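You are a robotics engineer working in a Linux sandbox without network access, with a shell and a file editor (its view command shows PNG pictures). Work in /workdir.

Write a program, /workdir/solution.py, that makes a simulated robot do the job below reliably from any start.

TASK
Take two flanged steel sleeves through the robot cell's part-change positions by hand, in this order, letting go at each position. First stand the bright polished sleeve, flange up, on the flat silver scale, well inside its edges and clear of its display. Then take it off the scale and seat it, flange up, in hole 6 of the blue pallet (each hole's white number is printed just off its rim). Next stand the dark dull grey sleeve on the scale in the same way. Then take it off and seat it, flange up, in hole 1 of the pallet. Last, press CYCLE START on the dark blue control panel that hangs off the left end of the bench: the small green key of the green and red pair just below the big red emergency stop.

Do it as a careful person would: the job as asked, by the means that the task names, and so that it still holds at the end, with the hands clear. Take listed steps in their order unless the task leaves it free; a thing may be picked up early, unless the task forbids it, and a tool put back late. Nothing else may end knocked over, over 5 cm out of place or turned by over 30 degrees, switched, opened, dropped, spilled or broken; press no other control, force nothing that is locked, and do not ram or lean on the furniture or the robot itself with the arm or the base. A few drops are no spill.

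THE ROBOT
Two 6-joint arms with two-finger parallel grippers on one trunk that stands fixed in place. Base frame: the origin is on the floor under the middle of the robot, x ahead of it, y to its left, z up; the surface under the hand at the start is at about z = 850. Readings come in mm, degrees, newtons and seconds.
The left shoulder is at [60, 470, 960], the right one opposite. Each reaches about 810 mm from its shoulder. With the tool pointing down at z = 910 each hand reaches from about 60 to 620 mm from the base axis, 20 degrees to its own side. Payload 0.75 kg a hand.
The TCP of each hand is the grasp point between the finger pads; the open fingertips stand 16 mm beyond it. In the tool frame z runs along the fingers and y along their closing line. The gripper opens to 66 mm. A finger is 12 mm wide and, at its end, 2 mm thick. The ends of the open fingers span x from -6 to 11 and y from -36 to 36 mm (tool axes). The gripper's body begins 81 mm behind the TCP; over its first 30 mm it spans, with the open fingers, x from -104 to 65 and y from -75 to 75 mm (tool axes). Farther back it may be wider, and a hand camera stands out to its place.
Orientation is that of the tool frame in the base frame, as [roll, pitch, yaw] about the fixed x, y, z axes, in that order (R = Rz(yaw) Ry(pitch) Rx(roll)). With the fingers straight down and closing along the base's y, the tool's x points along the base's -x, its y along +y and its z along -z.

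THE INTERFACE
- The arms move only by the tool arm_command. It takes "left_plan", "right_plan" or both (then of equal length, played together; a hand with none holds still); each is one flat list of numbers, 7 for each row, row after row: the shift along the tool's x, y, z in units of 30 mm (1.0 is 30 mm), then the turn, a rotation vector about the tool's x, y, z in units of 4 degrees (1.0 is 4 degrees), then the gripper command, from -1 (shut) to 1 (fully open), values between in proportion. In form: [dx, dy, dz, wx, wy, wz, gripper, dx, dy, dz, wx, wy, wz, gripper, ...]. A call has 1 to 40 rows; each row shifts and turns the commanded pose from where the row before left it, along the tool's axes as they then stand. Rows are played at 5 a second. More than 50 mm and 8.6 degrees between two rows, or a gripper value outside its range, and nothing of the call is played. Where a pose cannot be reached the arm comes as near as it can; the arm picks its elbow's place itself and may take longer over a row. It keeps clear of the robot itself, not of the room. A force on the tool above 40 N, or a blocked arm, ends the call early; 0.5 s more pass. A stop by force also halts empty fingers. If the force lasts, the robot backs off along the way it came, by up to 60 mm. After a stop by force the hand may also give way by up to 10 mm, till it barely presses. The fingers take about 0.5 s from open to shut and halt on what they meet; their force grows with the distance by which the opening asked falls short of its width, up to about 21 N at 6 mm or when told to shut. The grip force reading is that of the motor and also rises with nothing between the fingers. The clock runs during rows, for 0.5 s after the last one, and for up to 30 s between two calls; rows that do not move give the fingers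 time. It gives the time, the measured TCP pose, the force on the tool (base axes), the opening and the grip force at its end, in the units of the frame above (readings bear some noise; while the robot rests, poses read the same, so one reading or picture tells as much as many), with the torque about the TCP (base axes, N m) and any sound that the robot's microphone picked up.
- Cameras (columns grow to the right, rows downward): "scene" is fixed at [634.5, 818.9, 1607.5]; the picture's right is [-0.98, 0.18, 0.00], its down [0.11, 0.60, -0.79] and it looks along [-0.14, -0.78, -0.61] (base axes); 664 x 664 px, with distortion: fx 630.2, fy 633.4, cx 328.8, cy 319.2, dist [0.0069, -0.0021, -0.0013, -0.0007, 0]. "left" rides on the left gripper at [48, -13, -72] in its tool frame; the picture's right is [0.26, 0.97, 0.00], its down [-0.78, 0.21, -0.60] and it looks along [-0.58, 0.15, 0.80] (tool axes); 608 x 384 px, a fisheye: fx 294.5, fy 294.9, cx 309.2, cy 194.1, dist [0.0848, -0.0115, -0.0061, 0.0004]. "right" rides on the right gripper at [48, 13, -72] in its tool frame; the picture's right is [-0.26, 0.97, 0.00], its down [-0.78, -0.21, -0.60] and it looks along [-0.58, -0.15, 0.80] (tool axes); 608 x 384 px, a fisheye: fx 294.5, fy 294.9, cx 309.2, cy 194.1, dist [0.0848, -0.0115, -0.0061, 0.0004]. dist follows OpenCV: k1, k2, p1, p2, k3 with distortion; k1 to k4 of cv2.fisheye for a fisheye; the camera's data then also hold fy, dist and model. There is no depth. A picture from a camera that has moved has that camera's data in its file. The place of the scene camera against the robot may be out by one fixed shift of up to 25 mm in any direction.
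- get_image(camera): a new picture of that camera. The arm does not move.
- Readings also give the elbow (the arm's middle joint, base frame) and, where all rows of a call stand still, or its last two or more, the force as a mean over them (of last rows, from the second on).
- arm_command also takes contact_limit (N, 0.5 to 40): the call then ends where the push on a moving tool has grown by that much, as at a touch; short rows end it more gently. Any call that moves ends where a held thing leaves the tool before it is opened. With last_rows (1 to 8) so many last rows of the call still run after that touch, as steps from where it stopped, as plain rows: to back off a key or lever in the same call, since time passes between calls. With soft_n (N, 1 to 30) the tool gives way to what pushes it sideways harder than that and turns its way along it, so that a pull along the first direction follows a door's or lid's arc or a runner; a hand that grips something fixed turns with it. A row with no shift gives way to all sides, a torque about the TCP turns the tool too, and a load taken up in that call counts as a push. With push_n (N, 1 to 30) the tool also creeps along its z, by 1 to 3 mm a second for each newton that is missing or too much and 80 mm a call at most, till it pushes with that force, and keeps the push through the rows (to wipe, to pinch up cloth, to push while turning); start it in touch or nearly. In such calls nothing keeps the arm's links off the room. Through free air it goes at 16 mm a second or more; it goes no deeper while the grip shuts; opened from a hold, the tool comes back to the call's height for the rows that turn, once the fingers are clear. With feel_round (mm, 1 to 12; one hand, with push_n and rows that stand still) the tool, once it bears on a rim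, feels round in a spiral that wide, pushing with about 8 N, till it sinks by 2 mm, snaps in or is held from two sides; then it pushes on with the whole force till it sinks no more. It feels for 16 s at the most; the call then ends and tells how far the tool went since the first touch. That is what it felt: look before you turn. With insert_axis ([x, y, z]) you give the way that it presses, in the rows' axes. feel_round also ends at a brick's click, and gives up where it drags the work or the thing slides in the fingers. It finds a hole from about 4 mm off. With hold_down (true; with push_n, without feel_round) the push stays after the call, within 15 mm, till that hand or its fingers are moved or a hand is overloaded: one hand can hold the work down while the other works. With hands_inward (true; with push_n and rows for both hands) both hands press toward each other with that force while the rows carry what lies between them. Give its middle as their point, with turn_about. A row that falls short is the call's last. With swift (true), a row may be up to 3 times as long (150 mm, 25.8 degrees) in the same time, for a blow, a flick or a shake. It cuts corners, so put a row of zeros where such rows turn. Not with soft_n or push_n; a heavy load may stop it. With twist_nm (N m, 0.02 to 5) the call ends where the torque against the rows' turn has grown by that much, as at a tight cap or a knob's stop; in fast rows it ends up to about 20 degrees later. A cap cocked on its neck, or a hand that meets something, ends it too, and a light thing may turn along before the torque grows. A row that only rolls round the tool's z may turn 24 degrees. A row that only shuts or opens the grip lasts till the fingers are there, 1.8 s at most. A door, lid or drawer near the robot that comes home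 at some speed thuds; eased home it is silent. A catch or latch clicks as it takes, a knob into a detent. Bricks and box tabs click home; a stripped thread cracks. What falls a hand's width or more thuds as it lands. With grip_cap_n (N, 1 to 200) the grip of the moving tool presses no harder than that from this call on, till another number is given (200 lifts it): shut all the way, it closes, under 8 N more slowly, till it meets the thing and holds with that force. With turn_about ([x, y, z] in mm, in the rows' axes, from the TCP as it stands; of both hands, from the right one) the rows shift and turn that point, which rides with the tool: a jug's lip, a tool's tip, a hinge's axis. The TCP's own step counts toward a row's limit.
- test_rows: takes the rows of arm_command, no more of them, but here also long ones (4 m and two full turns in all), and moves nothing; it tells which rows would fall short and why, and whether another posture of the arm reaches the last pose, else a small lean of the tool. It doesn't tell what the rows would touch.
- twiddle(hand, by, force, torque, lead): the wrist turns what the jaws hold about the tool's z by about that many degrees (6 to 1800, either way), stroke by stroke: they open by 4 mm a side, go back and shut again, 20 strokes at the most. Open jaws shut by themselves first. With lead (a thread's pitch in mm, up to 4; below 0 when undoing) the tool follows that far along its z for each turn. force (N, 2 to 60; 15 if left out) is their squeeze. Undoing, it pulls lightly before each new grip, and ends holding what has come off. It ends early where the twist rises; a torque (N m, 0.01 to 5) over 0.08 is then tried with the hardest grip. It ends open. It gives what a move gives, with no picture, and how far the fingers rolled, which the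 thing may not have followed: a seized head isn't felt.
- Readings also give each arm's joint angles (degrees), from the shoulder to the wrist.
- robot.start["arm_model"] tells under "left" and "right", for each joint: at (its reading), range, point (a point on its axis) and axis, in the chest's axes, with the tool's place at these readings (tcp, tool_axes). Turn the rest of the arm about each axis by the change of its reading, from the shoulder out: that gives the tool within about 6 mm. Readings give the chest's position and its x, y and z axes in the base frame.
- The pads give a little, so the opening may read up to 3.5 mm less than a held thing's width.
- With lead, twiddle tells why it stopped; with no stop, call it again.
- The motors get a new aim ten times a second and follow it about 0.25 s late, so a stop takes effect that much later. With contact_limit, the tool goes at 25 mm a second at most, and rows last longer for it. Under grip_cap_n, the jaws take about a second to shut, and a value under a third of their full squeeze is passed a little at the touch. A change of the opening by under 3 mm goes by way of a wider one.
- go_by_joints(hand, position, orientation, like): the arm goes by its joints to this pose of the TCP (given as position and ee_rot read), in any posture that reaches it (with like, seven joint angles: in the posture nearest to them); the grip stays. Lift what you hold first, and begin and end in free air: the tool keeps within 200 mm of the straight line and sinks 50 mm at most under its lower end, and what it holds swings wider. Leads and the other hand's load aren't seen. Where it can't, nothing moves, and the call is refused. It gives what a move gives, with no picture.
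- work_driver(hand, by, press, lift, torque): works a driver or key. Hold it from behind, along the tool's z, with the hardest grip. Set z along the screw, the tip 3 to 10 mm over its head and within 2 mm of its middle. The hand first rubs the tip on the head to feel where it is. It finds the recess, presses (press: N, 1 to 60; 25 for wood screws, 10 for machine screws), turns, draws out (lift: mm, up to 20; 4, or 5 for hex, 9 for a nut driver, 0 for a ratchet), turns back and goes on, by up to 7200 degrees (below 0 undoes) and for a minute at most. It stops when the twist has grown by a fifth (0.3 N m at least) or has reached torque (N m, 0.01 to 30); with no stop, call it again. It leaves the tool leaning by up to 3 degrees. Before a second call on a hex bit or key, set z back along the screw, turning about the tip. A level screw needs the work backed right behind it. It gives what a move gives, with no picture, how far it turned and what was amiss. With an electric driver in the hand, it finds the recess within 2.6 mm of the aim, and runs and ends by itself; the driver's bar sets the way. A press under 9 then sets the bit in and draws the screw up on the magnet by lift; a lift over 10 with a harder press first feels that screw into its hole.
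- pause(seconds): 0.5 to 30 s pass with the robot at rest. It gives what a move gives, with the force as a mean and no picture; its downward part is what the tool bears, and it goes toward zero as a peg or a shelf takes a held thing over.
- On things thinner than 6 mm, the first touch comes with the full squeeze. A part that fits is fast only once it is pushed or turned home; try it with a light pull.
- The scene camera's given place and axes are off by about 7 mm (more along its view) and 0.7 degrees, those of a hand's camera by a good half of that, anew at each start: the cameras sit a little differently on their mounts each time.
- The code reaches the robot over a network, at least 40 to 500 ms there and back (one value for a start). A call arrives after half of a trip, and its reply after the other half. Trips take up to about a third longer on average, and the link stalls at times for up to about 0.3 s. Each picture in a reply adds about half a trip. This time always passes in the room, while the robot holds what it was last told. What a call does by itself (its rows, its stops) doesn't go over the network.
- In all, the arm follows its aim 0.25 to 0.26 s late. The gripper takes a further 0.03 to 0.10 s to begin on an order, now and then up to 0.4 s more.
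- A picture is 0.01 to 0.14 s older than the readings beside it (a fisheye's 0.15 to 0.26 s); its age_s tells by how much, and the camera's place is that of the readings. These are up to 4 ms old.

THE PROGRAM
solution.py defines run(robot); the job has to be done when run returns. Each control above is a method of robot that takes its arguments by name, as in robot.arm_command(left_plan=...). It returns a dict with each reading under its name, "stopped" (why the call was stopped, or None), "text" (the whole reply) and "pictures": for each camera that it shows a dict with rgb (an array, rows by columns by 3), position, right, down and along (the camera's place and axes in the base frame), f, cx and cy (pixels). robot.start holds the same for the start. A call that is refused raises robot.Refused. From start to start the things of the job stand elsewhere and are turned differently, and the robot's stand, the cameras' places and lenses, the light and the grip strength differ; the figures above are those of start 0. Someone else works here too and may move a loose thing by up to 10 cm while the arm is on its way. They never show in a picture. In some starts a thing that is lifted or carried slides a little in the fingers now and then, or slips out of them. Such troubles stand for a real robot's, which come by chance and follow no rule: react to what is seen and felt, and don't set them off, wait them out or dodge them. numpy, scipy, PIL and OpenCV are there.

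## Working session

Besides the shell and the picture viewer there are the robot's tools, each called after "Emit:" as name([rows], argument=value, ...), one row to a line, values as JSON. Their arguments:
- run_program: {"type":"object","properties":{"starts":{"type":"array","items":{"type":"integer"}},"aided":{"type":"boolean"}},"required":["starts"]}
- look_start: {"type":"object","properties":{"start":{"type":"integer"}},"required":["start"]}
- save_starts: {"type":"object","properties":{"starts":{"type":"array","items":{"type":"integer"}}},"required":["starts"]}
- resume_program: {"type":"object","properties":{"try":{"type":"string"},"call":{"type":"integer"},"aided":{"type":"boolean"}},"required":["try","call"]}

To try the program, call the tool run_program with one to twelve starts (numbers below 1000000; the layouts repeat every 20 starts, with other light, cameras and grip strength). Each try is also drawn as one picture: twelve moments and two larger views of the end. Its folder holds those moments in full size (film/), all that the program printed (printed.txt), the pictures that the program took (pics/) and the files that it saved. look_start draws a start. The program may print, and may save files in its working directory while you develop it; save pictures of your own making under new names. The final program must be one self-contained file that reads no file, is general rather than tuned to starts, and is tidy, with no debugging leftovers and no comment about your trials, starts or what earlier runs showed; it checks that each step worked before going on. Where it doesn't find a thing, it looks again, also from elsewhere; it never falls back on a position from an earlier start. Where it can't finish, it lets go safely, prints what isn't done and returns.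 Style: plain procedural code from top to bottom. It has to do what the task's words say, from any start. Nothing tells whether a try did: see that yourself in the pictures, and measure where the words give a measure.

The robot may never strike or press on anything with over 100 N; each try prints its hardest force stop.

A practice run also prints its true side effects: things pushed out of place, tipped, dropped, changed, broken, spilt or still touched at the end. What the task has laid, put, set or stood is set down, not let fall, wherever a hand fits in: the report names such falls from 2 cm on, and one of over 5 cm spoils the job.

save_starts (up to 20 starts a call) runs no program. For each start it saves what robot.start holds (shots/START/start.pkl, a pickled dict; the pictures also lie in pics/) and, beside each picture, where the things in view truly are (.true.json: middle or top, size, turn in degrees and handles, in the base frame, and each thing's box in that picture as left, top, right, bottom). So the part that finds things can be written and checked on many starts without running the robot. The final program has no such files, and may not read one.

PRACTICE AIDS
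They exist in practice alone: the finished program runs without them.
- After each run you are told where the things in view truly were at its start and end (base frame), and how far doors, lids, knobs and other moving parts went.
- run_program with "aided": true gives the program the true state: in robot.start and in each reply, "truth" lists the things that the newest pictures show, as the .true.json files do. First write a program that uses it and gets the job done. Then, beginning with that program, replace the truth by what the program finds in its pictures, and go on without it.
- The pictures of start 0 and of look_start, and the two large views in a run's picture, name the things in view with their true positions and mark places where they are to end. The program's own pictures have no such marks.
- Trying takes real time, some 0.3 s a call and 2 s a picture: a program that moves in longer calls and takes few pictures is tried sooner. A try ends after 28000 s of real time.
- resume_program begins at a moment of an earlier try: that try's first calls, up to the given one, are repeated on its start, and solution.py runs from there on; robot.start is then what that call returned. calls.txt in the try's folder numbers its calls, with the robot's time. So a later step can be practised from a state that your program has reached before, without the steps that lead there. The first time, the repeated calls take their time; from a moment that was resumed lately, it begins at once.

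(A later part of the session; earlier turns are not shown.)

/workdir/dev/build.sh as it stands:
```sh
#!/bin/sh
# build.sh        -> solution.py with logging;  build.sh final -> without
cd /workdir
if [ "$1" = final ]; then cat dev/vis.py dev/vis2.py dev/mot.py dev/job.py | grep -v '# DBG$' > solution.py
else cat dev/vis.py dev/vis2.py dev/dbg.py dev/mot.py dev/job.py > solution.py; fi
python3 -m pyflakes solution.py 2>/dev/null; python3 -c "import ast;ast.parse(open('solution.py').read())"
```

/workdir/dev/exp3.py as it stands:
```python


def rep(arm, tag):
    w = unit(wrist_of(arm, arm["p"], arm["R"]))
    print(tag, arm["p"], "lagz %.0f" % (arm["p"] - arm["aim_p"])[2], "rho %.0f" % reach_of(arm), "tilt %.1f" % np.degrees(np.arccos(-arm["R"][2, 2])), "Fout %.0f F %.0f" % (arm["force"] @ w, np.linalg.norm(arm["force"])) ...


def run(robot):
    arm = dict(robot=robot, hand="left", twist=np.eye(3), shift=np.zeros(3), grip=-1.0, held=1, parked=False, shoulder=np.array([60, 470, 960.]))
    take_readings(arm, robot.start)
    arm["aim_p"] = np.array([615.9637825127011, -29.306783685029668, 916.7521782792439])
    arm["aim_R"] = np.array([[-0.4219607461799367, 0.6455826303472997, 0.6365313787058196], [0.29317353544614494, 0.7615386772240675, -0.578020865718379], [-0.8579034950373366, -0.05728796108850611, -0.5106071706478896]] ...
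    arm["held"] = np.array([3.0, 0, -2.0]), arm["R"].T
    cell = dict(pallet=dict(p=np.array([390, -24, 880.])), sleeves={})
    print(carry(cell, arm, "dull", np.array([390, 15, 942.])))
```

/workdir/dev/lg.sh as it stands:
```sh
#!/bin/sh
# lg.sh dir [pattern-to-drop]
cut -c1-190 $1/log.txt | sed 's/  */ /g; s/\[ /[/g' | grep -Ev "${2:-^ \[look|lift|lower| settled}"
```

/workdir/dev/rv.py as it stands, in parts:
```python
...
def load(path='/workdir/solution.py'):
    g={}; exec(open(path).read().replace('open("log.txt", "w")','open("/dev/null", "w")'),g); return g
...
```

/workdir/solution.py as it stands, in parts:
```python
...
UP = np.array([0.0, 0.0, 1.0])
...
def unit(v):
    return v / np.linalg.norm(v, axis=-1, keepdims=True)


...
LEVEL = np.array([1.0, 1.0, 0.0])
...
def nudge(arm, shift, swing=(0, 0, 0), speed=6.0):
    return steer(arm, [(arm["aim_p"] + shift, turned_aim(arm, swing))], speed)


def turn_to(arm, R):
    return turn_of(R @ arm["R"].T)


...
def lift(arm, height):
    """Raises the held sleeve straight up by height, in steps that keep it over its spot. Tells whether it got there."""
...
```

```bash
cd /workdir; dev/lg.sh runs/010_start8 XXX | sed 's/ stroke //' | cut -c1-110
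```

```text
True [615.7 -27.4 911.5] lag -20 reach 579 out -29 F 29 [-0.5 -0.6 0. ]
True [616.5 -28.2 912.5] lag -35 reach 579 out 23 F 24 [-0.2 0. 0.1]
True [618.5 -28.6 918.8] lag -44 reach 580 out -13 F 15 [0.3 0.5 -0.5]
True [617.6 -29.7 919.8] lag -56 reach 580 out 14 F 19 [0.4 0.3 -0.1]
True [615. -30.8 919. ] lag -69 reach 580 out 7 F 18 [0.3 -0.4 0.5]
STOPPED stopped in row 4 (left hand): the force on the tool passed its limit at 40 N (the readings [617.3 -28.
True [617.3 -28.7 919.3] lag 0 reach 580 out 6 F 6 [-0.3 0.2 -0.1]
True [615.1 -28.1 914.3] lag -19 reach 579 out -3 F 7 [-0.4 -0.7 -0.1]
True [615.9 -28.7 917. ] lag -34 reach 580 out -12 F 15 [-0.2 -0.2 0. ]
True [616.5 -29.4 919.8] lag -46 reach 580 out -1 F 13 [0.1 -0.1 -0. ]
STOPPED stopped in row 4 (left hand): the force on the tool passed its limit at 40 N (the readings [616.8 -30.
True [616.8 -30. 920.4] lag 0 reach 580 out 5 F 5 [0.2 0.5 0.1]
True [615.5 -28.8 917.6] lag -16 reach 580 out 13 F 14 [-0.3 -0.3 0.1]
True [615.1 -29.7 918.3] lag -31 reach 580 out 23 F 25 [-0. -0.2 0.4]
True [617.5 -29.5 926.4] lag -38 reach 581 out -10 F 16 [0.1 0.2 -0.1]
STOPPED stopped in row 3 (left hand): the force on the tool passed its limit at 40 N (the readings [617.9 -29.
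True [617.9 -29.5 927.4] lag 0 reach 581 out 0 F 2 [0.2 0.3 -0.2]
True [616.3 -28.7 924.2] lag -16 reach 582 out -28 F 29 [-0.5 -0.5 -0.2]
True [615.9 -30.8 925.9] lag -31 reach 582 out 34 F 35 [0.2 -0.2 0.4]
True [618.2 -29.9 930.1] lag -42 reach 582 out -7 F 16 [0.3 0.3 -0.1]
True [618.2 -29.6 930.6] lag -55 reach 582 out 30 F 35 [0.1 0.3 -0.1]
True [618.2 -30.7 937.6] lag -61 reach 584 out 15 F 24 [0.4 0.2 -0.2]
STOPPED stopped in row 3 (left hand): the force on the tool passed its limit at 40 N (the readings [618.5 -30.
True [618.5 -30.7 938.7] lag 0 reach 584 out -2 F 3 [0.4 0.3 -0. ]
True [616.9 -28.9 934.2] lag -17 reach 584 out -1 F 5 [-0.6 -0.6 -0.1]
True [618.3 -30.3 937.7] lag -31 reach 584 out 28 F 30 [0.2 0.2 -0.1]
True [617.6 -29.6 938.1] lag -44 reach 584 out -7 F 15 [-0.2 -0.1 -0.1]
True [618. -32.6 947.5] lag -50 reach 586 out 5 F 17 [0.7 0.4 0.5]
STOPPED stopped in row 3 (left hand): the force on the tool passed its limit at 40 N (the readings [618.7 -30.
True [618.7 -30.8 945.1] lag 0 reach 585 out 7 F 7 [0.1 0.3 0. ]
True [617.9 -30.3 943.4] lag -15 reach 585 out 11 F 13 [-0.2 -0.1 0. ]
True [617.6 -30.2 943.3] lag -30 reach 585 out 28 F 30 [-0.2 -0.2 -0.1]
True [619.4 -31.8 954.3] lag -35 reach 587 out -13 F 17 [0.7 0.5 -0.1]
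STOPPED stopped in row 3 (left hand): the force on the tool passed its limit at 40 N (the readings [618.4 -31.
True [618.4 -31. 952.2] lag 0 reach 587 out 8 F 8 [0.1 0. -0. ]
True [617.2 -30.1 950.5] lag -16 reach 587 out -29 F 29 [-0.3 -0.6 0.1]
True [618.7 -30.6 953.4] lag -29 reach 587 out 37 F 38 [-0.1 0.3 -0. ]
True [618.4 -31.1 953.8] lag -43 reach 587 out 13 F 19 [0.2 0.1 0.1]
STOPPED stopped in row 3 (left hand): the force on the tool passed its limit at 40 N (the readings [618. -30.5
True [618. -30.5 952.2] lag 0 reach 587 out 9 F 9 [-0.1 -0.2 0. ]
True [616.8 -29.5 946.7] lag -20 reach 586 out 1 F 7 [-0.7 -0.6 0. ]
True [617.4 -30.3 947.1] lag -37 reach 586 out 21 F 25 [0.1 -0.3 -0.1]
True [618.9 -30.8 953.5] lag -46 reach 586 out -4 F 16 [0.2 0.6 -0. ]
True [618.9 -31.5 959.5] lag -53 reach 587 out 25 F 31 [0.5 0.5 -0. ]
True [618.5 -31.3 965. ] lag -60 reach 589 out 8 F 20 [0.3 0.3 -0. ]
STOPPED stopped in row 3 (left hand): the force on the tool passed its limit at 40 N (the readings [618.1 -31.
True [618.1 -31.4 964.6] lag 0 reach 589 out 4 F 4 [0.3 -0.1 0.1]
True [617.6 -30.2 962.2] lag -16 reach 589 out 17 F 18 [-0.2 -0.5 0.2]
True [619.4 -29.2 963.5] lag -31 reach 589 out 36 F 37 [-0.2 0.2 -0.2]
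True [618.6 -30.2 966.1] lag -43 reach 589 out -3 F 13 [0. -0.1 -0. ]
STOPPED stopped in row 4 (left hand): the force on the tool passed its limit at 40 N (the readings [619. -30.2
True [619. -30.2 965.7] lag 0 reach 589 out -7 F 7 [0.1 0.1 0. ]
True [617.5 -29. 960.1] lag -20 reach 588 out -0 F 7 [-0.5 -0.5 0. ]
True [618.5 -29.6 962.8] lag -34 reach 588 out 17 F 19 [-0.1 -0. -0.1]
STOPPED stopped in row 4 (left hand): the force on the tool passed its limit at 40 N (the readings [618.4 -29.
True [618.4 -29.2 960. ] lag 0 reach 588 out -10 F 10 [-0.3 -0. -0.1]
True [618. -29.3 959.1] lag -16 reach 588 out 17 F 18 [-0.3 -0.4 -0.1]
True [618.4 -30.6 961.8] lag -29 reach 588 out 4 F 10 [0.1 0.3 0.1]
STOPPED stopped in row 3 (left hand): the force on the tool passed its limit at 40 N (the readings [617.6 -30.
True [617.6 -30.9 964.3] lag 0 reach 588 out 5 F 5 [0.2 -0. 0.2]
True [617.9 -28.3 959. ] lag -19 reach 588 out 13 F 14 [-0.6 -0.6 -0.3]
True [617.5 -29.9 960.5] lag -35 reach 588 out 16 F 19 [-0.2 -0.1 0.2]
True [618.1 -31.1 968. ] lag -42 reach 589 out 9 F 17 [0.5 0.3 0.1]
True [619.5 -29.2 969.9] lag -53 reach 589 out 16 F 23 [0. 0.4 -0.3]
STOPPED stopped in row 3 (left hand): the force on the tool passed its limit at 40 N (the readings [618.1 -30.
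True [618.1 -30.2 967.1] lag 0 reach 589 out -11 F 11 [0.1 0.1 0.1]
True [617.1 -29.9 965.5] lag -16 reach 589 out 3 F 7 [-0.1 -0.4 0.1]
STOPPED stopped in row 4 (left hand): the force on the tool passed its limit at 40 N (the readings [617.4 -28.
True [617.4 -28.9 959.7] lag 0 reach 587 out -1 F 2 [-0.4 -0.3 0. ]
True [617.2 -28.4 958.7] lag -17 reach 588 out -10 F 11 [-0.7 -0.5 -0. ]
True [618.7 -29.9 961.9] lag -31 reach 588 out 36 F 37 [0.1 0.3 -0.1]
True [618.2 -30.8 966.4] lag -40 reach 588 out 5 F 12 [0.5 0.1 -0.1]
True [618.5 -30.2 968.2] lag -51 reach 589 out 11 F 20 [0.2 0.3 0. ]
STOPPED stopped in row 3 (left hand): the force on the tool passed its limit at 40 N (the readings [618. -29.8
True [618. -29.8 967.5] lag 0 reach 589 out 2 F 2 [0. 0. 0.]
True [617.1 -29.1 965.8] lag -16 reach 588 out -14 F 15 [-0.3 -0.4 -0. ]
True [617. -29.5 964.2] lag -34 reach 588 out 28 F 30 [-0.1 -0.3 -0. ]
True [618.7 -29.8 970.8] lag -43 reach 589 out 8 F 15 [-0. 0.5 -0. ]
True [618.9 -30.1 977. ] lag -50 reach 590 out 34 F 37 [0.3 0.5 -0.1]
True [617. -28.8 970.7] lag -69 reach 589 out 10 F 13 [-0.5 -0.4 -0. ]
True [616.8 -29.1 970.3] lag -86 reach 589 out 12 F 16 [-0.3 -0.4 -0. ]
True [617.1 -29.9 975.2] lag -96 reach 590 out 12 F 18 [0.2 -0.3 -0.1]
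STOPPED stopped in row 2 (left hand): the force on the tool passed its limit at 40 N (the readings [617.6 -29.
True [617.6 -29.7 974.8] lag 0 reach 590 out -15 F 15 [0.1 -0.1 -0. ]
True [616.9 -29.2 972.1] lag -17 reach 589 out 3 F 6 [-0. -0.3 -0. ]
True [616.8 -29.1 972.5] lag -32 reach 589 out 20 F 22 [-0.1 -0.4 -0.1]
STOPPED stopped in row 4 (left hand): the force on the tool passed its limit at 40 N (the readings [616.7 -27.
True [616.7 -27.6 965.5] lag 0 reach 588 out -26 F 26 [-0.8 -0.4 -0.1]
True [617.5 -28.9 968.4] lag -14 reach 588 out 17 F 18 [-0.2 0. -0.1]
True [617.3 -29. 971.9] lag -25 reach 589 out 7 F 11 [-0.1 -0.1 -0.1]
STOPPED stopped in row 4 (left hand): the force on the tool passed its limit at 40 N (the readings [617.3 -29.
True [617.3 -29.3 970.6] lag 0 reach 588 out -2 F 2 [0.1 0. -0.1]
True [616.5 -28.9 969.4] lag -15 reach 589 out -10 F 11 [-0.2 -0.4 -0.1]
True [617.5 -29.4 970.7] lag -30 reach 589 out 31 F 32 [0.1 -0.1 -0. ]
True [616.2 -30.6 972.5] lag -43 reach 589 out 13 F 19 [0.1 0.1 0.5]
True [618.6 -28.7 978. ] lag -51 reach 589 out -1 F 16 [0.2 0.5 -0.3]
True [618.3 -28.5 980.9] lag -61 reach 590 out 15 F 25 [0. 0.3 -0.4]
STOPPED stopped in row 3 (left hand): the force on the tool passed its limit at 40 N (the readings [616.6 -30.
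True [616.6 -30.1 982.2] lag 0 reach 590 out 10 F 10 [0.3 0. 0.3]
True [616.8 -28.7 980.2] lag -16 reach 590 out 13 F 15 [-0. -0.4 -0.1]
True [616.8 -27.9 976.6] lag -34 reach 590 out -4 F 12 [-0.4 -0.5 -0.1]
STOPPED stopped in row 4 (left hand): the force on the tool passed its limit at 40 N (the readings [617.1 -27.
True [617.1 -27.8 975.3] lag 0 reach 590 out 10 F 10 [-0.5 -0.2 -0.1]
True [616.6 -27.8 972.7] lag -19 reach 589 out 28 F 29 [-0.3 -0.5 -0.1]
True [617.1 -28.6 976. ] lag -32 reach 589 out 26 F 28 [0. -0.1 -0.1]
True [615.9 -29.4 977.8] lag -45 reach 589 out -2 F 15 [-0.2 0. 0.5]
STOPPED stopped in row 4 (left hand): the force on the tool passed its limit at 40 N (the readings [617.4 -27.
True [617.4 -27.7 975.7] lag 0 reach 589 out -4 F 5 [-0.3 -0. -0.1]
True [616.7 -27.1 970.9] lag -20 reach 588 out 29 F 30 [-0.6 -0.4 -0.2]
True [616.2 -28.9 976.5] lag -31 reach 589 out -14 F 16 [0.1 -0.2 0. ]
True [616.9 -28.9 979.6] lag -43 reach 589 out -4 F 16 [0.1 0.2 0.1]
STOPPED stopped in row 3 (left hand): the force on the tool passed its limit at 40 N (the readings [616.6 -28.
True [616.6 -28.8 977.4] lag 0 reach 589 out 11 F 11 [0.1 -0.1 0.1]
True [615.9 -28.1 977.7] lag -14 reach 589 out -3 F 6 [-0.3 -0.4 0.1]
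True [616. -28.8 978.5] lag -29 reach 589 out -13 F 16 [0. -0.3 0.2]
STOPPED stopped in row 4 (left hand): the force on the tool passed its limit at 40 N (the readings [617.3 -27.
True [617.3 -27.9 976.2] lag 0 reach 588 out 9 F 9 [-0. 0.1 -0.2]
True [615.8 -27.1 972.7] lag -18 reach 588 out 21 F 22 [-0.5 -0.6 -0.3]
True [617.1 -29.9 984.7] lag -23 reach 590 out 9 F 12 [0.4 0.5 0.4]
True [617.3 -28.5 984.6] lag -35 reach 590 out -1 F 12 [0.2 0.1 -0.1]
STOPPED stopped in row 3 (left hand): the force on the tool passed its limit at 40 N (the readings [617. -27.6
True [617. -27.6 983. ] lag 0 reach 590 out 10 F 10 [-0.1 -0. -0.2]
True [616.3 -27.4 981.8] lag -16 reach 590 out -25 F 25 [-0.5 -0.3 -0.1]
True [615.6 -29.2 984.6] lag -29 reach 590 out 17 F 20 [-0.1 -0.1 0.5]
STOPPED stopped in row 4 (left hand): the force on the tool passed its limit at 40 N (the readings [617. -28.4
True [617. -28.4 983.8] lag 0 reach 590 out 10 F 10 [0.3 0. -0.2]
True [616.4 -26.8 981.3] lag -16 reach 590 out -8 F 10 [-0.7 -0.3 -0.2]
True [615.4 -28.5 983. ] lag -31 reach 590 out 11 F 14 [0.1 -0.3 0.1]
True [616.9 -29.9 994.4] lag -34 reach 591 out 38 F 39 [0.7 0.6 0.1]
STOPPED stopped in row 3 (left hand): the force on the tool passed its limit at 40 N (the readings [616.9 -27.
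True [616.9 -27.4 988.2] lag 0 reach 591 out -7 F 7 [-0.1 -0.1 -0.3]
True [615.6 -27.4 983.8] lag -19 reach 590 out 15 F 16 [-0.5 -0.4 0.1]
True [615.2 -28.2 984.5] lag -35 reach 590 out 8 F 13 [-0.1 -0.4 0.1]
STOPPED stopped in row 4 (left hand): the force on the tool passed its limit at 40 N (the readings [615.3 -27.
True [615.3 -27.8 982.2] lag 0 reach 589 out -21 F 22 [-0.2 -0.3 0. ]
True [614.7 -28.2 981.7] lag -16 reach 590 out -8 F 10 [-0.2 -0.9 -0. ]
True [616.9 -28.7 984.8] lag -30 reach 590 out 37 F 39 [0.3 0.4 0. ]
True [616.4 -28.2 984.5] lag -43 reach 590 out 29 F 33 [0.1 0.2 0. ]
STOPPED stopped in row 4 (left hand): the force on the tool passed its limit at 40 N (the readings [616. -27.9
True [616. -27.9 987.3] lag 0 reach 590 out 9 F 9 [0. -0. -0.]
True [615.1 -27.5 985. ] lag -17 reach 590 out 2 F 7 [-0.2 -0.6 0.1]
True [615.5 -27.2 986. ] lag -32 reach 590 out -3 F 10 [-0.3 -0.3 0. ]
STOPPED stopped in row 3 (left hand): the force on the tool passed its limit at 40 N (the readings [616.2 -27.
True [616.2 -27.9 985.6] lag 0 reach 590 out 8 F 8 [-0. 0.1 0. ]
True [615.3 -27.5 986.6] lag -13 reach 590 out -29 F 29 [-0.3 -0.4 0.1]
True [616. -27.9 986. ] lag -29 reach 590 out 36 F 37 [-0. 0. 0.]
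True [615.5 -27.7 986.2] lag -44 reach 590 out 8 F 17 [-0. -0.2 0.1]
STOPPED stopped in row 4 (left hand): the force on the tool passed its limit at 40 N (the readings [615.7 -27.
True [615.7 -27.1 985.3] lag 0 reach 590 out 8 F 8 [-0.1 -0.3 0.2]
True [615. -26.5 983.3] lag -17 reach 590 out 2 F 6 [-0.6 -0.6 0.1]
True [617.5 -26.1 984.1] lag -33 reach 589 out 7 F 13 [-0.1 0.2 -0.4]
STOPPED stopped in row 3 (left hand): the force on the tool passed its limit at 40 N (the readings [615.9 -27.
True [615.9 -27.5 981.5] lag 0 reach 589 out 9 F 10 [0.1 -0.2 0.1]
True [615.5 -27. 981.1] lag -15 reach 589 out 15 F 15 [-0.2 -0.4 0.1]
True [615.5 -27. 978.7] lag -33 reach 588 out 34 F 35 [-0.2 -0.2 0. ]
True [616.5 -27.9 989.1] lag -38 reach 590 out -10 F 16 [0.4 0.3 0.1]
STOPPED stopped in row 3 (left hand): the force on the tool passed its limit at 40 N (the readings [617.3 -26.
True [617.3 -26.3 988. ] lag 0 reach 590 out 8 F 8 [-0. 0.4 -0.2]
True [616.3 -25.7 988. ] lag -13 reach 590 out -21 F 22 [-0.3 -0.3 -0.3]
True [615.2 -27.3 986.9] lag -30 reach 590 out 11 F 15 [0. -0.3 0.2]
STOPPED stopped in row 3 (left hand): the force on the tool passed its limit at 40 N (the readings [615.1 -27.
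True [615.1 -27.2 985.3] lag 0 reach 589 out 9 F 9 [-0. -0.2 0.1]
True [614.7 -27.2 988.5] lag -12 reach 590 out -34 F 34 [-0. -0.4 0.1]
True [615.3 -27.3 984.6] lag -31 reach 589 out 21 F 24 [-0.1 -0.2 0.2]
True [617.1 -26.6 992.9] lag -38 reach 590 out 28 F 31 [0.2 0.5 -0.2]
STOPPED stopped in row 3 (left hand): the force on the tool passed its limit at 40 N (the readings [616.5 -26.
True [616.5 -26.7 992.2] lag 0 reach 590 out 7 F 8 [0.2 0.1 -0.1]
True [615.5 -25.5 985.3] lag -21 reach 589 out 15 F 18 [-0.5 -0.5 -0.1]
True [615. -26.6 985.7] lag -37 reach 589 out 18 F 21 [-0.5 -0.3 0.2]
True [615.5 -27.4 990.4] lag -48 reach 590 out -3 F 15 [0.2 0.1 0.3]
STOPPED stopped in row 3 (left hand): the force on the tool passed its limit at 40 N (the readings [616.4 -26.
True [616.4 -26.7 989.8] lag 0 reach 589 out 9 F 9 [0.3 0.1 -0.3]
True [615. -26.1 988.4] lag -15 reach 589 out 19 F 19 [-0.4 -0.2 0.1]
True [615.2 -26.5 988. ] lag -31 reach 589 out 4 F 11 [-0.2 -0.1 0. ]
STOPPED stopped in row 4 (left hand): the force on the tool passed its limit at 40 N (the readings [614.6 -26.
True [614.6 -26.9 986.2] lag 0 reach 589 out 10 F 10 [0.1 -0.3 0. ]
True [614.3 -26.6 982.8] lag -18 reach 588 out -13 F 15 [-0.2 -0.6 0. ]
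True [615.7 -26.4 984.6] lag -32 reach 588 out 32 F 34 [-0.2 0.1 0.1]
True [615.4 -26.9 988. ] lag -44 reach 589 out 2 F 13 [0.1 0. 0.1]
True [615.7 -26.5 993.1] lag -53 reach 589 out 3 F 18 [0.2 0.4 0. ]
STOPPED stopped in row 3 (left hand): the force on the tool passed its limit at 40 N (the readings [615.7 -26.
True [615.7 -26.5 993.3] lag 0 reach 589 out 8 F 9 [0.3 0.3 0.1]
True [614.3 -25.3 987.4] lag -19 reach 589 out 26 F 27 [-0.5 -0.6 0. ]
True [614.8 -25.9 990.1] lag -33 reach 589 out 12 F 16 [-0.3 -0.2 0.1]
STOPPED stopped in row 4 (left hand): the force on the tool passed its limit at 40 N (the readings [616.4 -27.
True [616.4 -27.7 999.3] lag 0 reach 590 out -2 F 3 [0.9 0.7 0. ]
False [612.3 -24. 971. ] lag -10 reach 586 out 18 F 18 [-1.2 -1.5 0. ]
 lift [0. 0. -9.5] lag [-0.3 -0.1 -9.8] [12.7 -12.3 1.3] 55.80 [0. 0. 0.]
STOPPED stopped in row 4 (left hand): the force on the tool passed its limit at 40 N (the readings [602.6 -20.
True [603.7 -19.6 932.9] lag -11 reach 579 out -19 F 20 [0.1 -0.2 -0.3]
True [604.3 -20.6 937.2] lag -21 reach 580 out -14 F 17 [0.1 0.5 0.4]
True [604.3 -20.2 937.6] lag -34 reach 580 out 25 F 30 [0.2 0.1 0.1]
True [604.6 -19.5 940.8] lag -44 reach 581 out 5 F 19 [0.1 -0.2 -0.3]
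STOPPED stopped in row 3 (left hand): the force on the tool passed its limit at 40 N (the readings [605.1 -19.
< truncated lines 195-372 >
....1] lag -30 reach 583 out 27 F 29 [0.2 -0.3 0.3]
True [598.8 -17.2 982.7] lag -42 reach 583 out 16 F 21 [0.1 0. 0.1]
STOPPED stopped in row 3 (left hand): the force on the tool passed its limit at 40 N (the readings [600.1 -16.
True [600.1 -16.3 988. ] lag 0 reach 584 out 11 F 12 [0. 0.3 -0.3]
True [597.8 -16.8 987.4] lag -14 reach 585 out -28 F 29 [-0. -0.3 0.1]
True [598. -17. 989.] lag -27 reach 585 out -8 F 11 [-0.1 -0.2 0.1]
STOPPED stopped in row 4 (left hand): the force on the tool passed its limit at 40 N (the readings [599.5 -15.
True [599.5 -15.5 986.6] lag 0 reach 584 out 10 F 10 [-0.4 0.2 -0.4]
 lift [0. 0. -25.1] lag [0. 0. 0.] [7.1 -7.5 1.1] 56.30 [0. 0. 0.]
STOPPED stopped in row 5 (left hand): the force on the tool passed its limit at 40 N (the readings [586.7 -12.
True [588.5 -11.3 941.9] lag -12 reach 575 out 13 F 15 [-0. 0.2 -0.3]
True [588.3 -11.9 942.1] lag -26 reach 575 out 1 F 11 [0.3 0. -0.1]
STOPPED stopped in row 3 (left hand): the force on the tool passed its limit at 40 N (the readings [587.3 -12.
True [587.3 -12.4 941.3] lag 0 reach 575 out 9 F 9 [-0. -0.1 0.4]
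True [586.8 -10.3 939.8] lag -15 reach 574 out -21 F 22 [-0.5 -0.4 -0.1]
True [587.8 -12.1 941.9] lag -29 reach 575 out 27 F 29 [0.1 -0.1 -0. ]
True [588.1 -11.7 942.4] lag -42 reach 575 out 11 F 18 [0.1 0.1 -0.1]
True [588.5 -12. 946. ] lag -52 reach 575 out 14 F 23 [0.2 0.2 -0. ]
True [587.9 -11.5 946.9] lag -64 reach 575 out 14 F 26 [0. 0.1 -0.1]
STOPPED stopped in row 3 (left hand): the force on the tool passed its limit at 40 N (the readings [588.1 -11.
True [588.1 -11.5 947.4] lag 0 reach 576 out 1 F 2 [0. 0.1 0. ]
True [587.2 -11.1 945.9] lag -15 reach 575 out 12 F 13 [-0.2 -0.2 -0.1]
True [586.8 -11.6 946.7] lag -29 reach 576 out -15 F 18 [0. -0.4 -0.1]
STOPPED stopped in row 4 (left hand): the force on the tool passed its limit at 40 N (the readings [587.8 -11.
True [587.8 -11.9 947.3] lag 0 reach 576 out -4 F 4 [0.2 -0. -0. ]
True [586.8 -11.1 946. ] lag -15 reach 575 out 4 F 8 [-0.1 -0.4 -0. ]
True [587.5 -11.5 946.8] lag -29 reach 576 out 13 F 17 [-0.1 -0.1 -0. ]
True [587.8 -11.4 949.2] lag -40 reach 576 out 3 F 13 [-0. 0.2 -0.1]
True [588.2 -11.9 954.2] lag -49 reach 577 out 21 F 27 [0. 0.2 -0.1]
STOPPED stopped in row 3 (left hand): the force on the tool passed its limit at 40 N (the readings [587.2 -11.
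True [587.2 -11.6 950.9] lag 0 reach 576 out 11 F 11 [-0. -0.2 -0. ]
True [586.8 -10.6 950.2] lag -15 reach 576 out -20 F 21 [-0.4 -0.3 -0.1]
True [587.6 -12. 952.5] lag -28 reach 577 out 23 F 26 [0.1 0. -0.1]
True [588.7 -12.3 959.3] lag -35 reach 578 out -9 F 16 [0.2 0.5 -0.1]
True [587.7 -11.9 959.3] lag -47 reach 578 out 9 F 20 [-0.1 0.1 -0.1]
STOPPED stopped in row 3 (left hand): the force on the tool passed its limit at 40 N (the readings [585.7 -13.
True [585.7 -13.1 957. ] lag 0 reach 578 out 11 F 11 [0.1 -0.4 0.5]
True [585.8 -12. 956.7] lag -14 reach 578 out -3 F 7 [-0.1 -0.5 0.1]
True [588. -11.5 956.1] lag -30 reach 577 out 20 F 23 [0. 0.2 -0.3]
True [587.4 -11.2 957.6] lag -42 reach 577 out 15 F 21 [-0.1 0.1 -0.3]
True [586.8 -12.7 961.5] lag -52 reach 578 out 5 F 19 [0.2 0.1 0.3]
STOPPED stopped in row 3 (left hand): the force on the tool passed its limit at 40 N (the readings [586. -11.8
True [586. -11.8 958.8] lag 0 reach 578 out 11 F 11 [-0.2 -0.2 0.2]
True [585.7 -11.4 958.4] lag -15 reach 578 out -16 F 17 [-0.4 -0.4 0.2]
True [587.5 -12.7 959.2] lag -29 reach 577 out 34 F 36 [0.5 0.3 -0.1]
True [586.6 -11.4 959.2] lag -42 reach 578 out 15 F 21 [-0.1 -0.2 0. ]
True [588.1 -12.7 969.2] lag -46 reach 580 out 3 F 17 [0.4 0.4 -0. ]
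STOPPED stopped in row 3 (left hand): the force on the tool passed its limit at 40 N (the readings [587.6 -12.
True [587.6 -12. 968.5] lag 0 reach 580 out 9 F 9 [0.1 0.3 0. ]
True [586. -10.7 965.9] lag -16 reach 579 out -19 F 19 [-0.4 -0.4 0. ]
True [586.4 -11.5 968.4] lag -28 reach 580 out -17 F 19 [-0.1 -0.2 -0. ]
STOPPED stopped in row 4 (left hand): the force on the tool passed its limit at 40 N (the readings [586.8 -11.
True [586.8 -11.6 966.9] lag 0 reach 579 out 4 F 4 [0. 0. 0.]
True [585.9 -11.2 965.6] lag -15 reach 579 out -16 F 17 [-0.1 -0.4 0.1]
True [586.6 -11.7 967.1] lag -28 reach 579 out -4 F 10 [0.1 -0.1 -0. ]
True [586.7 -11.8 968.7] lag -40 reach 579 out 16 F 21 [0.2 -0. -0. ]
STOPPED stopped in row 3 (left hand): the force on the tool passed its limit at 40 N (the readings [587.3 -10.
True [587.3 -10.4 967.4] lag 0 reach 579 out 10 F 10 [-0.4 0.2 -0. ]
True [586.1 -11.4 969.2] lag -12 reach 580 out -30 F 30 [-0.2 -0.2 -0.1]
True [587.1 -11.4 971.1] lag -25 reach 580 out 10 F 12 [0.1 0.1 0. ]
True [587. -11.2 971. ] lag -38 reach 580 out 38 F 40 [-0.1 0. 0. ]
True [586.1 -11.3 971.5] lag -52 reach 580 out 5 F 19 [-0.1 -0.1 -0. ]
STOPPED stopped in row 4 (left hand): the force on the tool passed its limit at 40 N (the readings [586.3 -11.
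True [586.3 -11.5 971.6] lag 0 reach 580 out 9 F 9 [0. 0. 0.]
True [585.9 -10.7 970.5] lag -15 reach 580 out -17 F 18 [-0.2 -0.2 0. ]
True [585.5 -10.8 970.8] lag -29 reach 580 out 12 F 16 [-0.2 -0.3 0. ]
STOPPED stopped in row 4 (left hand): the force on the tool passed its limit at 40 N (the readings [585.9 -11.
True [585.9 -11.1 970. ] lag 0 reach 579 out 8 F 8 [-0. -0.1 0.1]
True [585.4 -11.3 969.1] lag -15 reach 580 out 6 F 10 [-0.2 -0.4 -0. ]
True [586.4 -10.7 968. ] lag -31 reach 579 out 35 F 37 [-0.3 0.2 0. ]
True [585.8 -11.1 972.5] lag -40 reach 580 out 10 F 16 [-0.1 -0.1 -0. ]
True [586.2 -11.2 974.5] lag -52 reach 580 out 21 F 28 [0. 0.1 0. ]
True [586.5 -12.8 983.6] lag -57 reach 582 out 33 F 38 [0.6 0.3 0.1]
True [586.5 -12.3 986.5] lag -67 reach 582 out 18 F 29 [0.5 0.5 0.1]
STOPPED stopped in row 3 (left hand): the force on the tool passed its limit at 40 N (the readings [585.9 -10.
True [585.9 -10.4 984.4] lag 0 reach 582 out -10 F 10 [-0.1 0.1 -0.1]
True [584.7 -10.1 983. ] lag -15 reach 583 out -5 F 6 [-0.4 -0.5 0. ]
True [585.3 -10.7 984.7] lag -29 reach 582 out 30 F 32 [-0. -0.1 -0. ]
STOPPED stopped in row 4 (left hand): the force on the tool passed its limit at 40 N (the readings [585.6 -10.
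True [585.6 -10.4 983.8] lag 0 reach 582 out 13 F 13 [-0.2 0. -0.1]
True [584.7 -10.4 983. ] lag -15 reach 582 out 5 F 7 [-0.2 -0.4 -0. ]
True [585.6 -11.1 985.6] lag -27 reach 582 out 31 F 33 [0.1 0.2 -0.1]
True [585.5 -10.7 987. ] lag -39 reach 583 out -4 F 15 [-0. 0.2 -0.1]
True [585.1 -11.5 989.4] lag -50 reach 583 out 30 F 35 [0.3 -0.1 -0.1]
STOPPED stopped in row 3 (left hand): the force on the tool passed its limit at 40 N (the readings [584. -11. 
True [584. -11. 987.3] lag 0 reach 583 out 13 F 13 [-0.2 -0.1 0.4]
True [584. -10.5 986.8] lag -15 reach 582 out -23 F 23 [-0.1 -0.3 0.1]
True [585. -10.7 988.2] lag -28 reach 583 out 13 F 17 [-0.1 0. 0. ]
True [584.8 -10.4 989.5] lag -40 reach 583 out -4 F 16 [-0.1 0.1 0. ]
STOPPED stopped in row 3 (left hand): the force on the tool passed its limit at 40 N (the readings [584.4 -9.6
True [584.4 -9.6 986.9] lag 0 reach 583 out 13 F 13 [-0.4 -0.2 0.1]
True [584.1 -10.1 986.2] lag -15 reach 582 out 26 F 26 [-0.2 -0.3 0. ]
True [584.7 -10.8 990. ] lag -27 reach 583 out -9 F 13 [0.2 -0. 0.1]
True [585.1 -11.4 993.1] lag -37 reach 584 out 6 F 16 [0.3 0.2 0.1]
STOPPED stopped in row 3 (left hand): the force on the tool passed its limit at 40 N (the readings [584.5 -9.9
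True [584.5 -9.9 989.6] lag 0 reach 583 out 13 F 13 [-0.2 0. 0. ]
True [583.4 -10.1 988.8] lag -15 reach 583 out -18 F 19 [-0.2 -0.4 0.1]
True [584.2 -10.1 989.9] lag -28 reach 583 out 19 F 22 [-0.2 0. 0. ]
STOPPED stopped in row 4 (left hand): the force on the tool passed its limit at 40 N (the readings [584.3 -10.
True [584.3 -10.3 988. ] lag 0 reach 582 out 11 F 11 [0. 0. 0.1]
True [583. -9.5 986.7] lag -15 reach 582 out -24 F 24 [-0.4 -0.6 0.1]
True [584.7 -10.6 989.5] lag -28 reach 582 out 18 F 20 [0.3 0. 0. ]
True [584.7 -10.1 990.2] lag -40 reach 582 out 25 F 29 [0.2 0.1 0.2]
True [586.2 -8.9 994.5] lag -49 reach 583 out 13 F 22 [0. 0.5 -0.2]
STOPPED stopped in row 3 (left hand): the force on the tool passed its limit at 40 N (the readings [585.3 -8.1
True [585.3 -8.1 991.6] lag 0 reach 583 out 11 F 11 [-0.2 0. -0.2]
True [584.4 -8.1 990.8] lag -15 reach 583 out 13 F 14 [-0.3 -0.3 -0.2]
True [583.5 -9.1 988.4] lag -32 reach 582 out 19 F 22 [-0.2 -0.4 0.2]
STOPPED stopped in row 3 (left hand): the force on the tool passed its limit at 40 N (the readings [584.1 -9.2
True [584.1 -9.2 986.5] lag 0 reach 581 out 9 F 9 [-0.2 -0.1 0.2]
True [582.7 -8.5 985.2] lag -15 reach 581 out 5 F 7 [-0.5 -0.5 0.2]
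True [584.9 -8.6 984.9] lag -31 reach 581 out 30 F 32 [-0.1 0. -0.3]
True [585.4 -9.2 994.1] lag -36 reach 582 out -9 F 15 [0.4 0.4 -0.2]
True [584.7 -10.5 1000.7] lag -42 reach 584 out 27 F 31 [0.5 0.5 0.2]
STOPPED stopped in row 2 (left hand): the force on the tool passed its limit at 40 N (the readings [584.8 -10.
False [584.8 -10. 998. ] lag 0 reach 583 out 11 F 11 [0.3 0.5 0.1]
False [581. -6.6 977. ] lag -5 reach 579 out 16 F 16 [-1.2 -1.2 0.1]
False [583.1 -8.7 970.4] lag -2 reach 580 out -36 F 36 [-1.1 -1.1 0.1]
False [583.8 -10.1 960.8] lag -1 reach 577 out 11 F 11 [-0.2 -0.8 -0. ]
True [585.6 -9.1 958.4] lag -19 reach 576 out -3 F 8 [-0.3 -0.1 -0.3]
True [585.2 -10.4 959.8] lag -32 reach 575 out 10 F 15 [-0. 0.2 0. ]
STOPPED stopped in row 3 (left hand): the force on the tool passed its limit at 40 N (the readings [584.3 -9.6
True [584.3 -9.6 955.6] lag 0 reach 574 out 12 F 12 [-0.2 -0.2 0. ]
True [584.7 -9.9 957.1] lag -13 reach 575 out -27 F 27 [-0.3 -0.2 0. ]
True [585.4 -11.5 959.5] lag -25 reach 575 out 28 F 30 [0.5 0.2 0. ]
True [584.7 -10.6 959.3] lag -38 reach 575 out -7 F 15 [0.1 -0.1 0.1]
True [585.5 -10.2 962.8] lag -48 reach 576 out 10 F 19 [-0.1 0.3 -0. ]
STOPPED stopped in row 3 (left hand): the force on the tool passed its limit at 40 N (the readings [584.9 -10.
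True [584.9 -10.3 961. ] lag 0 reach 576 out -7 F 7 [0. 0. 0.1]
True [584.1 -9.7 960. ] lag -15 reach 576 out 16 F 17 [-0.2 -0.3 0.1]
True [584.1 -10.3 959. ] lag -30 reach 575 out 21 F 24 [0. -0.2 0.2]
True [586.3 -10. 967.3] lag -36 reach 577 out 15 F 19 [0.1 0.4 -0.3]
STOPPED stopped in row 3 (left hand): the force on the tool passed its limit at 40 N (the readings [585.5 -9.5
True [585.5 -9.5 965.4] lag 0 reach 576 out 10 F 10 [-0. 0.2 -0.3]
True [584.8 -8.7 964.8] lag -14 reach 577 out -27 F 27 [-0.4 -0.2 -0.2]
True [584.8 -11.4 968.4] lag -25 reach 577 out 8 F 11 [0.3 0.2 0.3]
STOPPED stopped in row 3 (left hand): the force on the tool passed its limit at 40 N (the readings [583.9 -10.
True [583.9 -10.7 964.9] lag 0 reach 577 out 10 F 10 [-0. -0.2 0.3]
True [584.6 -9. 964. ] lag -15 reach 577 out -10 F 11 [-0.4 -0.3 -0.3]
True [585. -10.8 966.9] lag -27 reach 577 out 13 F 16 [0.1 0.2 0.2]
STOPPED stopped in row 3 (left hand): the force on the tool passed its limit at 40 N (the readings [584.1 -10.
True [584.1 -10.6 964.9] lag 0 reach 576 out 10 F 10 [0.1 -0.1 0.2]
True [583.7 -10.5 967.6] lag -11 reach 577 out 4 F 5 [-0. -0.4 0.1]
True [585.4 -9.6 968.6] lag -24 reach 577 out 32 F 33 [-0. 0.2 -0.4]
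True [585. -10.9 970.8] lag -36 reach 578 out 36 F 39 [0.2 0.2 0.1]
STOPPED stopped in row 3 (left hand): the force on the tool passed its limit at 40 N (the readings [584.4 -10.
True [584.4 -10. 971.1] lag 0 reach 578 out 9 F 9 [-0.2 0. 0.1]
True [583.2 -9.4 970. ] lag -15 reach 578 out -25 F 26 [-0.4 -0.6 0.1]
True [584.2 -10.2 969.5] lag -31 reach 577 out 33 F 35 [0.1 -0.1 0.2]
True [585.7 -9.5 975.2] lag -39 reach 578 out -4 F 14 [0.1 0.4 -0.4]
True [585.2 -10.6 976.2] lag -51 reach 579 out 16 F 24 [0.2 0.3 0. ]
STOPPED stopped in row 3 (left hand): the force on the tool passed its limit at 40 N (the readings [584. -9.6 
True [584. -9.6 975.5] lag 0 reach 579 out 9 F 9 [-0.3 -0. -0. ]
True [583.3 -9.8 974.6] lag -15 reach 579 out 5 F 7 [-0.1 -0.4 -0. ]
True [584.5 -9.8 976.4] lag -28 reach 579 out 15 F 17 [-0.1 0.2 -0. ]
True [583.5 -9.9 976.6] lag -41 reach 579 out -5 F 15 [-0.1 -0.2 -0. ]
STOPPED stopped in row 3 (left hand): the force on the tool passed its limit at 40 N (the readings [584.2 -10.
True [584.2 -10. 977.5] lag 0 reach 579 out 9 F 9 [0.1 0.1 -0.1]
True [582.8 -8.9 975.5] lag -15 reach 579 out -10 F 11 [-0.4 -0.4 -0.1]
True [584.1 -10.4 977.6] lag -29 reach 579 out 35 F 36 [0.1 0.2 -0.1]
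True [582.9 -12.2 983.2] lag -36 reach 580 out 36 F 38 [0.5 0.1 0.5]
True [584. -9.9 985.5] lag -47 reach 581 out -2 F 16 [-0. 0.2 -0.1]
STOPPED stopped in row 3 (left hand): the force on the tool passed its limit at 40 N (the readings [584.2 -9.8
True [584.2 -9.8 985.9] lag 0 reach 581 out 6 F 6 [-0. 0.2 -0.1]
True [583.9 -9.5 985.1] lag -14 reach 581 out 12 F 14 [-0.2 0. -0. ]
True [582.7 -8.9 982.5] lag -31 reach 580 out 11 F 15 [-0.4 -0.4 0. ]
True [582.5 -9.5 981.5] lag -47 reach 579 out 31 F 35 [-0.1 -0.3 -0. ]
True [584.2 -10.9 991.5] lag -52 reach 581 out 20 F 27 [0.5 0.5 -0. ]
True [583.9 -10.6 998.4] lag -57 reach 583 out 9 F 21 [0.5 0.5 -0. ]
STOPPED stopped in row 2 (left hand): the force on the tool passed its limit at 40 N (the readings [583.8 -10.
False [583.8 -10. 995. ] lag 0 reach 582 out -1 F 3 [0.2 0.4 -0.1]
False [580.5 -6.9 977.2] lag -2 reach 579 out -24 F 24 [-1.2 -1.1 0. ]
False [580.9 -7.4 968.4] lag -0 reach 576 out 14 F 14 [-0.9 -0.7 0. ]
False [581.2 -9.7 962.1] lag 4 reach 576 out -13 F 13 [-0.3 -1. -0.1]
True [583.6 -10.5 961.8] lag -13 reach 575 out 22 F 22 [0.2 -0. -0. ]
True [583.9 -9.6 961.6] lag -27 reach 575 out -12 F 16 [-0.3 0.2 0. ]
True [584.1 -10.7 966.4] lag -36 reach 576 out -1 F 14 [0.1 0.3 -0.1]
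STOPPED stopped in row 3 (left hand): the force on the tool passed its limit at 40 N (the readings [583.3 -10.
True [583.3 -10.3 964.7] lag 0 reach 575 out 11 F 11 [0.1 -0. -0. ]
True [582.5 -9.8 963.3] lag -15 reach 575 out -1 F 7 [-0.3 -0.3 -0.1]
True [582.7 -9.9 963.9] lag -29 reach 575 out 21 F 24 [-0.2 -0.2 0. ]
True [583.1 -10.4 966.5] lag -41 reach 575 out -2 F 14 [0.2 -0. -0. ]
True [583.7 -11.5 970.3] lag -51 reach 576 out 23 F 29 [0.5 0.4 0. ]
True [583.9 -11.2 975.1] lag -59 reach 577 out 20 F 29 [0.4 0.3 -0. ]
True [584.1 -10.9 980.5] lag -66 reach 578 out 17 F 28 [0.4 0.6 0. ]
STOPPED stopped in row 3 (left hand): the force on the tool passed its limit at 40 N (the readings [583.1 -9.5
True [583.1 -9.5 978.1] lag 0 reach 579 out 9 F 9 [-0.3 -0. -0. ]
True [582.1 -9.1 975.5] lag -17 reach 578 out 17 F 18 [-0.4 -0.5 0. ]
True [582.7 -9.2 974.7] lag -33 reach 578 out 22 F 25 [-0.3 -0.2 0. ]
True [583.3 -10.4 979.7] lag -43 reach 579 out -4 F 16 [0.2 0.1 0.1]
True [583.2 -10.5 981.7] lag -54 reach 579 out 35 F 39 [0.2 0.2 0. ]
True [583.9 -11.8 993. ] lag -56 reach 581 out 9 F 21 [0.9 0.6 -0. ]
 lift [0. 0. -31.5] lag [1.6 -2.8 -55.8] [9.9 -9.5 -16. ] 56.30 [0. 0. 0.]
STOPPED stopped in row 3 (left hand): the force on the tool passed its limit at 40 N (the readings [582.7 -10.
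```

```bash
cd /workdir; python3 - <<'E'
import pickle,numpy as np
np.set_printoptions(suppress=True,precision=1,linewidth=200)
C=pickle.load(open('runs/010_start8/calls.pkl','rb'))
q=np.array([c['q'] for c in C]); z=np.array([c['p'][2] for c in C]); lag=np.array([c['p'][2]-c['aim'][2] for c in C])
print(len(C)); print('q2',q[::15,1]); print('q4',q[::15,3]); print('z',z[::15].round())
dq=np.diff(q[:,1]); i=np.argsort(dq)[:8]
for k in sorted(i): print(k,dq[k].round(2),lag[k].round(),lag[k+1].round(),C[k+1]['stopped'] is not None, q[k+1,[1,3]])
# all runs: largest upward J2 moves under load vs posture
for d in ('008_start0','008_start8','008_start9','007_start0','007_start8'):
    C=pickle.load(open('runs/%s/calls.pkl'%d,'rb')); o=[]
    for a,b in zip(C,C[1:]):
        if a['held'] and b['held'] and a['hand']==b['hand'] and b['q'][1]<a['q'][1]-0.6 and a['p'][2]>915:
            sh=np.array([60,470 if a['hand']=='left' else -470])
            o.append((np.linalg.norm(a['p'][:2]-sh),a['q'][1],b['q'][1]-a['q'][1],b['p'][2]-b['aim'][2],a['hand'][0]))
    o.sort(reverse=True); print(d,' | '.join('d%.0f q%.0f %.1f lag%.0f %s'%x for x in o[:6]))
E
```

```text
453
q2 [56.2 55.8 55.3 54.8 54.4 54.1 53.6 53.3 53.  52.7 52.6 52.2 51.7 51.2 50.8 50.6 50.6 50.3 50.  49.6 49.2 49.  48.5 48.  47.5 47.  47.8 47.4 47.  47.2 46.6]
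q4 [45.3 43.6 39.6 39.  38.5 38.5 37.9 36.7 37.6 38.  46.1 43.5 41.  38.8 37.  37.4 43.  43.5 44.4 43.2 41.8 47.5 46.4 44.7 43.1 43.3 46.8 46.9 45.5 47.5 45.5]
z [912. 926. 953. 960. 968. 969. 980. 988. 983. 986. 930. 947. 967. 984. 995. 996. 968. 966. 965. 976. 987. 947. 959. 972. 986. 987. 961. 965. 977. 962. 982.]
11 -0.2 -31.0 -38.0 False [55.8 43.7]
34 -0.1 -37.0 -46.0 False [55.1 40.2]
35 -0.1 -46.0 -53.0 False [55.  39.3]
36 -0.1 -53.0 -60.0 False [54.9 38.3]
40 -0.1 -31.0 -43.0 False [54.8 38. ]
50 -0.1 -35.0 -42.0 False [54.6 38.3]
57 -0.1 -31.0 -40.0 False [54.5 38.8]
450 -0.1 -54.0 -56.0 False [46.5 43.9]
008_start0 d649 q41 -36.3 lag-18 l | d619 q37 -38.7 lag-19 r | d599 q38 -9.5 lag-32 l | d556 q32 -24.3 lag-19 r | d552 q29 -1.2 lag-33 l | d487 q19 -1.3 lag-21 l
008_start8 d739 q56 -1.4 lag22 l | d728 q54 -1.5 lag21 l | d642 q41 -1.1 lag-46 r | d632 q40 -2.4 lag-45 r | d631 q37 -0.8 lag-45 r | d626 q46 -0.8 lag20 l
008_start9 d440 q3 -1.1 lag-23 l | d440 q0 -0.8 lag-23 l | d440 q1 -0.7 lag-23 l | d439 q2 -0.7 lag-23 l
007_start0 d689 q49 -0.7 lag-5 l
007_start8 d655 q50 -49.9 lag-11 r | d476 q17 -10.9 lag-20 l
```

```bash
cd /workdir; python3 - <<'E'
e=open('dev/exp3.py').read()
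e=e[:e.index('    arm["held"] = np.array')]+'''    out = unit((arm["p"] - arm["shoulder"]) * LEVEL)
    R = arm["R"]
    for k in range(5):
        lag = (arm["p"] - arm["aim_p"])[2]
        s = nudge(arm, -22 * out + (lag + 12) * UP, turn_to(arm, R), speed=4.0)
        rep(arm, "STOP" if s else "ok")
    robot.get_image(camera="left")
    lift(arm, 48); rep(arm, "lifted")
    s = nudge(arm, -100 * out, speed=12.0); rep(arm, "STOP" if s else "ok")
    robot.get_image(camera="left")
'''
open('dev/exp3.py','w').write(e)
E
dev/build.sh; cat dev/exp3.py >> solution.py
```

```text
(no output)
```

Emit:
resume_program(try="008_start8", call=162)

```text
start 8: the program crashed; ended at 323 s after 1 calls; force stops 0; side effects: raw is still touched; picture: runs/011_start8/film.png
truly, at the start (base frame, mm): polished sleeve middle [428.0, 177.0, 881.0], turned 76.0 degrees; bench scale pan top [418.0, -254.0, 868.0], turned -90.0 degrees; pallet nest 6 top [350.0, -102.0, 858.0], turned -90.0 degrees; dull sleeve middle [618.0, -24.0, 881.0], turned 148.0 degrees; pallet nest 1 top [430.0, 54.0, 858.0], turned -90.0 degrees; cycle start key middle [830.0, 374.0, 1118.0], slid to -0.0 (shut 0.0, open 2.0); bench scale tare button middle [314.0, -309.0, 869.0], slid to -0.0 (shut 0.0, open 2.0); path clear button middle [590.0, -488.0, 916.0], slid to -0.0 (shut 0.0, open 4.0); bench scale middle [400.0, -254.0, 859.0], turned -90.0 degrees; path selector middle [605.0, -435.0, 919.0], turned to 40.0 degrees (shut 0.0, open 120.0); fixture key middle [537.0, -240.0, 941.0], turned -90.0 degrees; touch pad five middle [585.0, -340.0, 911.0], slid to -0.0 (shut 0.0, open 5.0); plain spare fixture key middle [521.0, -240.0, 909.0], turned to 0.0 degrees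 (shut 0.0, open 80.0)
truly, at the end (base frame, mm): polished sleeve middle [350.0, -100.0, 889.0], turned 62.0 degrees; bench scale pan top [418.0, -254.0, 868.0], turned -90.0 degrees; pallet nest 6 top [350.0, -102.0, 858.0], turned -90.0 degrees; dull sleeve middle [602.0, -10.0, 881.0], turned 148.0 degrees; pallet nest 1 top [430.0, 54.0, 858.0], turned -90.0 degrees; cycle start key middle [830.0, 374.0, 1118.0], slid to -0.0 (shut 0.0, open 2.0); touch pad one middle [595.0, -140.0, 921.0], slid to -0.0 (shut 0.0, open 5.0); sponge middle [740.0, 100.0, 866.0]; parts pallet middle [390.0, -24.0, 865.0], turned -90.0 degrees; touch pad two middle [735.0, -150.0, 1021.0], slid to -0.0 (shut 0.0, open 5.0); touch pad three middle [635.0, -240.0, 961.0], slid to -0.0 (shut 0.0, open 5.0); fixture key middle [537.0, -240.0, 941.0], turned -90.0 degrees; plain spare fixture key middle [521.0, -240.0, 909.0], turned to 0.0 degrees (shut 0.0, open 80.0); fixture key ring middle [521.0, -240.0, 930.0], turned to 0.0 degrees (shut 0.0, open 360.0); bench scale middle [400.0, -254.0, 859.0], turned -90.0 degrees; touch pad five middle [585.0, -340.0, 911.0], slid to -0.0 (shut 0.0, open 5.0)
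truly, parts that move: cycle start key slides from 0 (shut) to 2 (open) mm: -0 at the start, -0 to -0 on the way, -0 at the end; bench scale tare button slides from 0 (shut) to 2 (open) mm: -0 at the start, -0 to -0 on the way, -0 at the end; path clear button slides from 0 (shut) to 4 (open) mm: -0 at the start, -0 to -0 on the way, -0 at the end; path selector turns from 0 (shut) to 120 (open) degrees: 40 at the start, 40 to 40 on the way, 40 at the end; touch pad five slides from 0 (shut) to 5 (open) mm: -0 at the start, -0 to -0 on the way, -0 at the end; plain spare fixture key turns from 0 (shut) to 80 (open) degrees: 0 at the start, 0 to 0 on the way, 0 at the end; touch pad one slides from 0 (shut) to 5 (open) mm: -0 at the start, -0 to -0 on the way, -0 at the end; touch pad two slides from 0 (shut) to 5 (open) mm: -0 at the start, -0 to -0 on the way, -0 at the end
Traceback (most recent call last):
  File "solution.py", line 1235, in run
    rep(arm, "STOP" if s else "ok")
    ~~~^^^^^^^^^^^^^^^^^^^^^^^^^^^^
  File "solution.py", line 1222, in rep
    print(tag, arm["p"], "lagz %.0f" % (arm["p"] - arm["aim_p"])[2], "rho %.0f" % reach_of(arm), "tilt %.1f" % np.degrees(np.arccos(-arm["R"][2, 2])), "Fout %.0f F %.0f" % (arm["force"] @ w, np.linalg.norm(arm["force"])), np.array(CALLS[-1]["q"])[[1, 3]], arm["opening"])
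                                                                                  ^^^^^^^^
NameError: name 'reach_of' is not defined. Did you mean: 'seat_of'?
```

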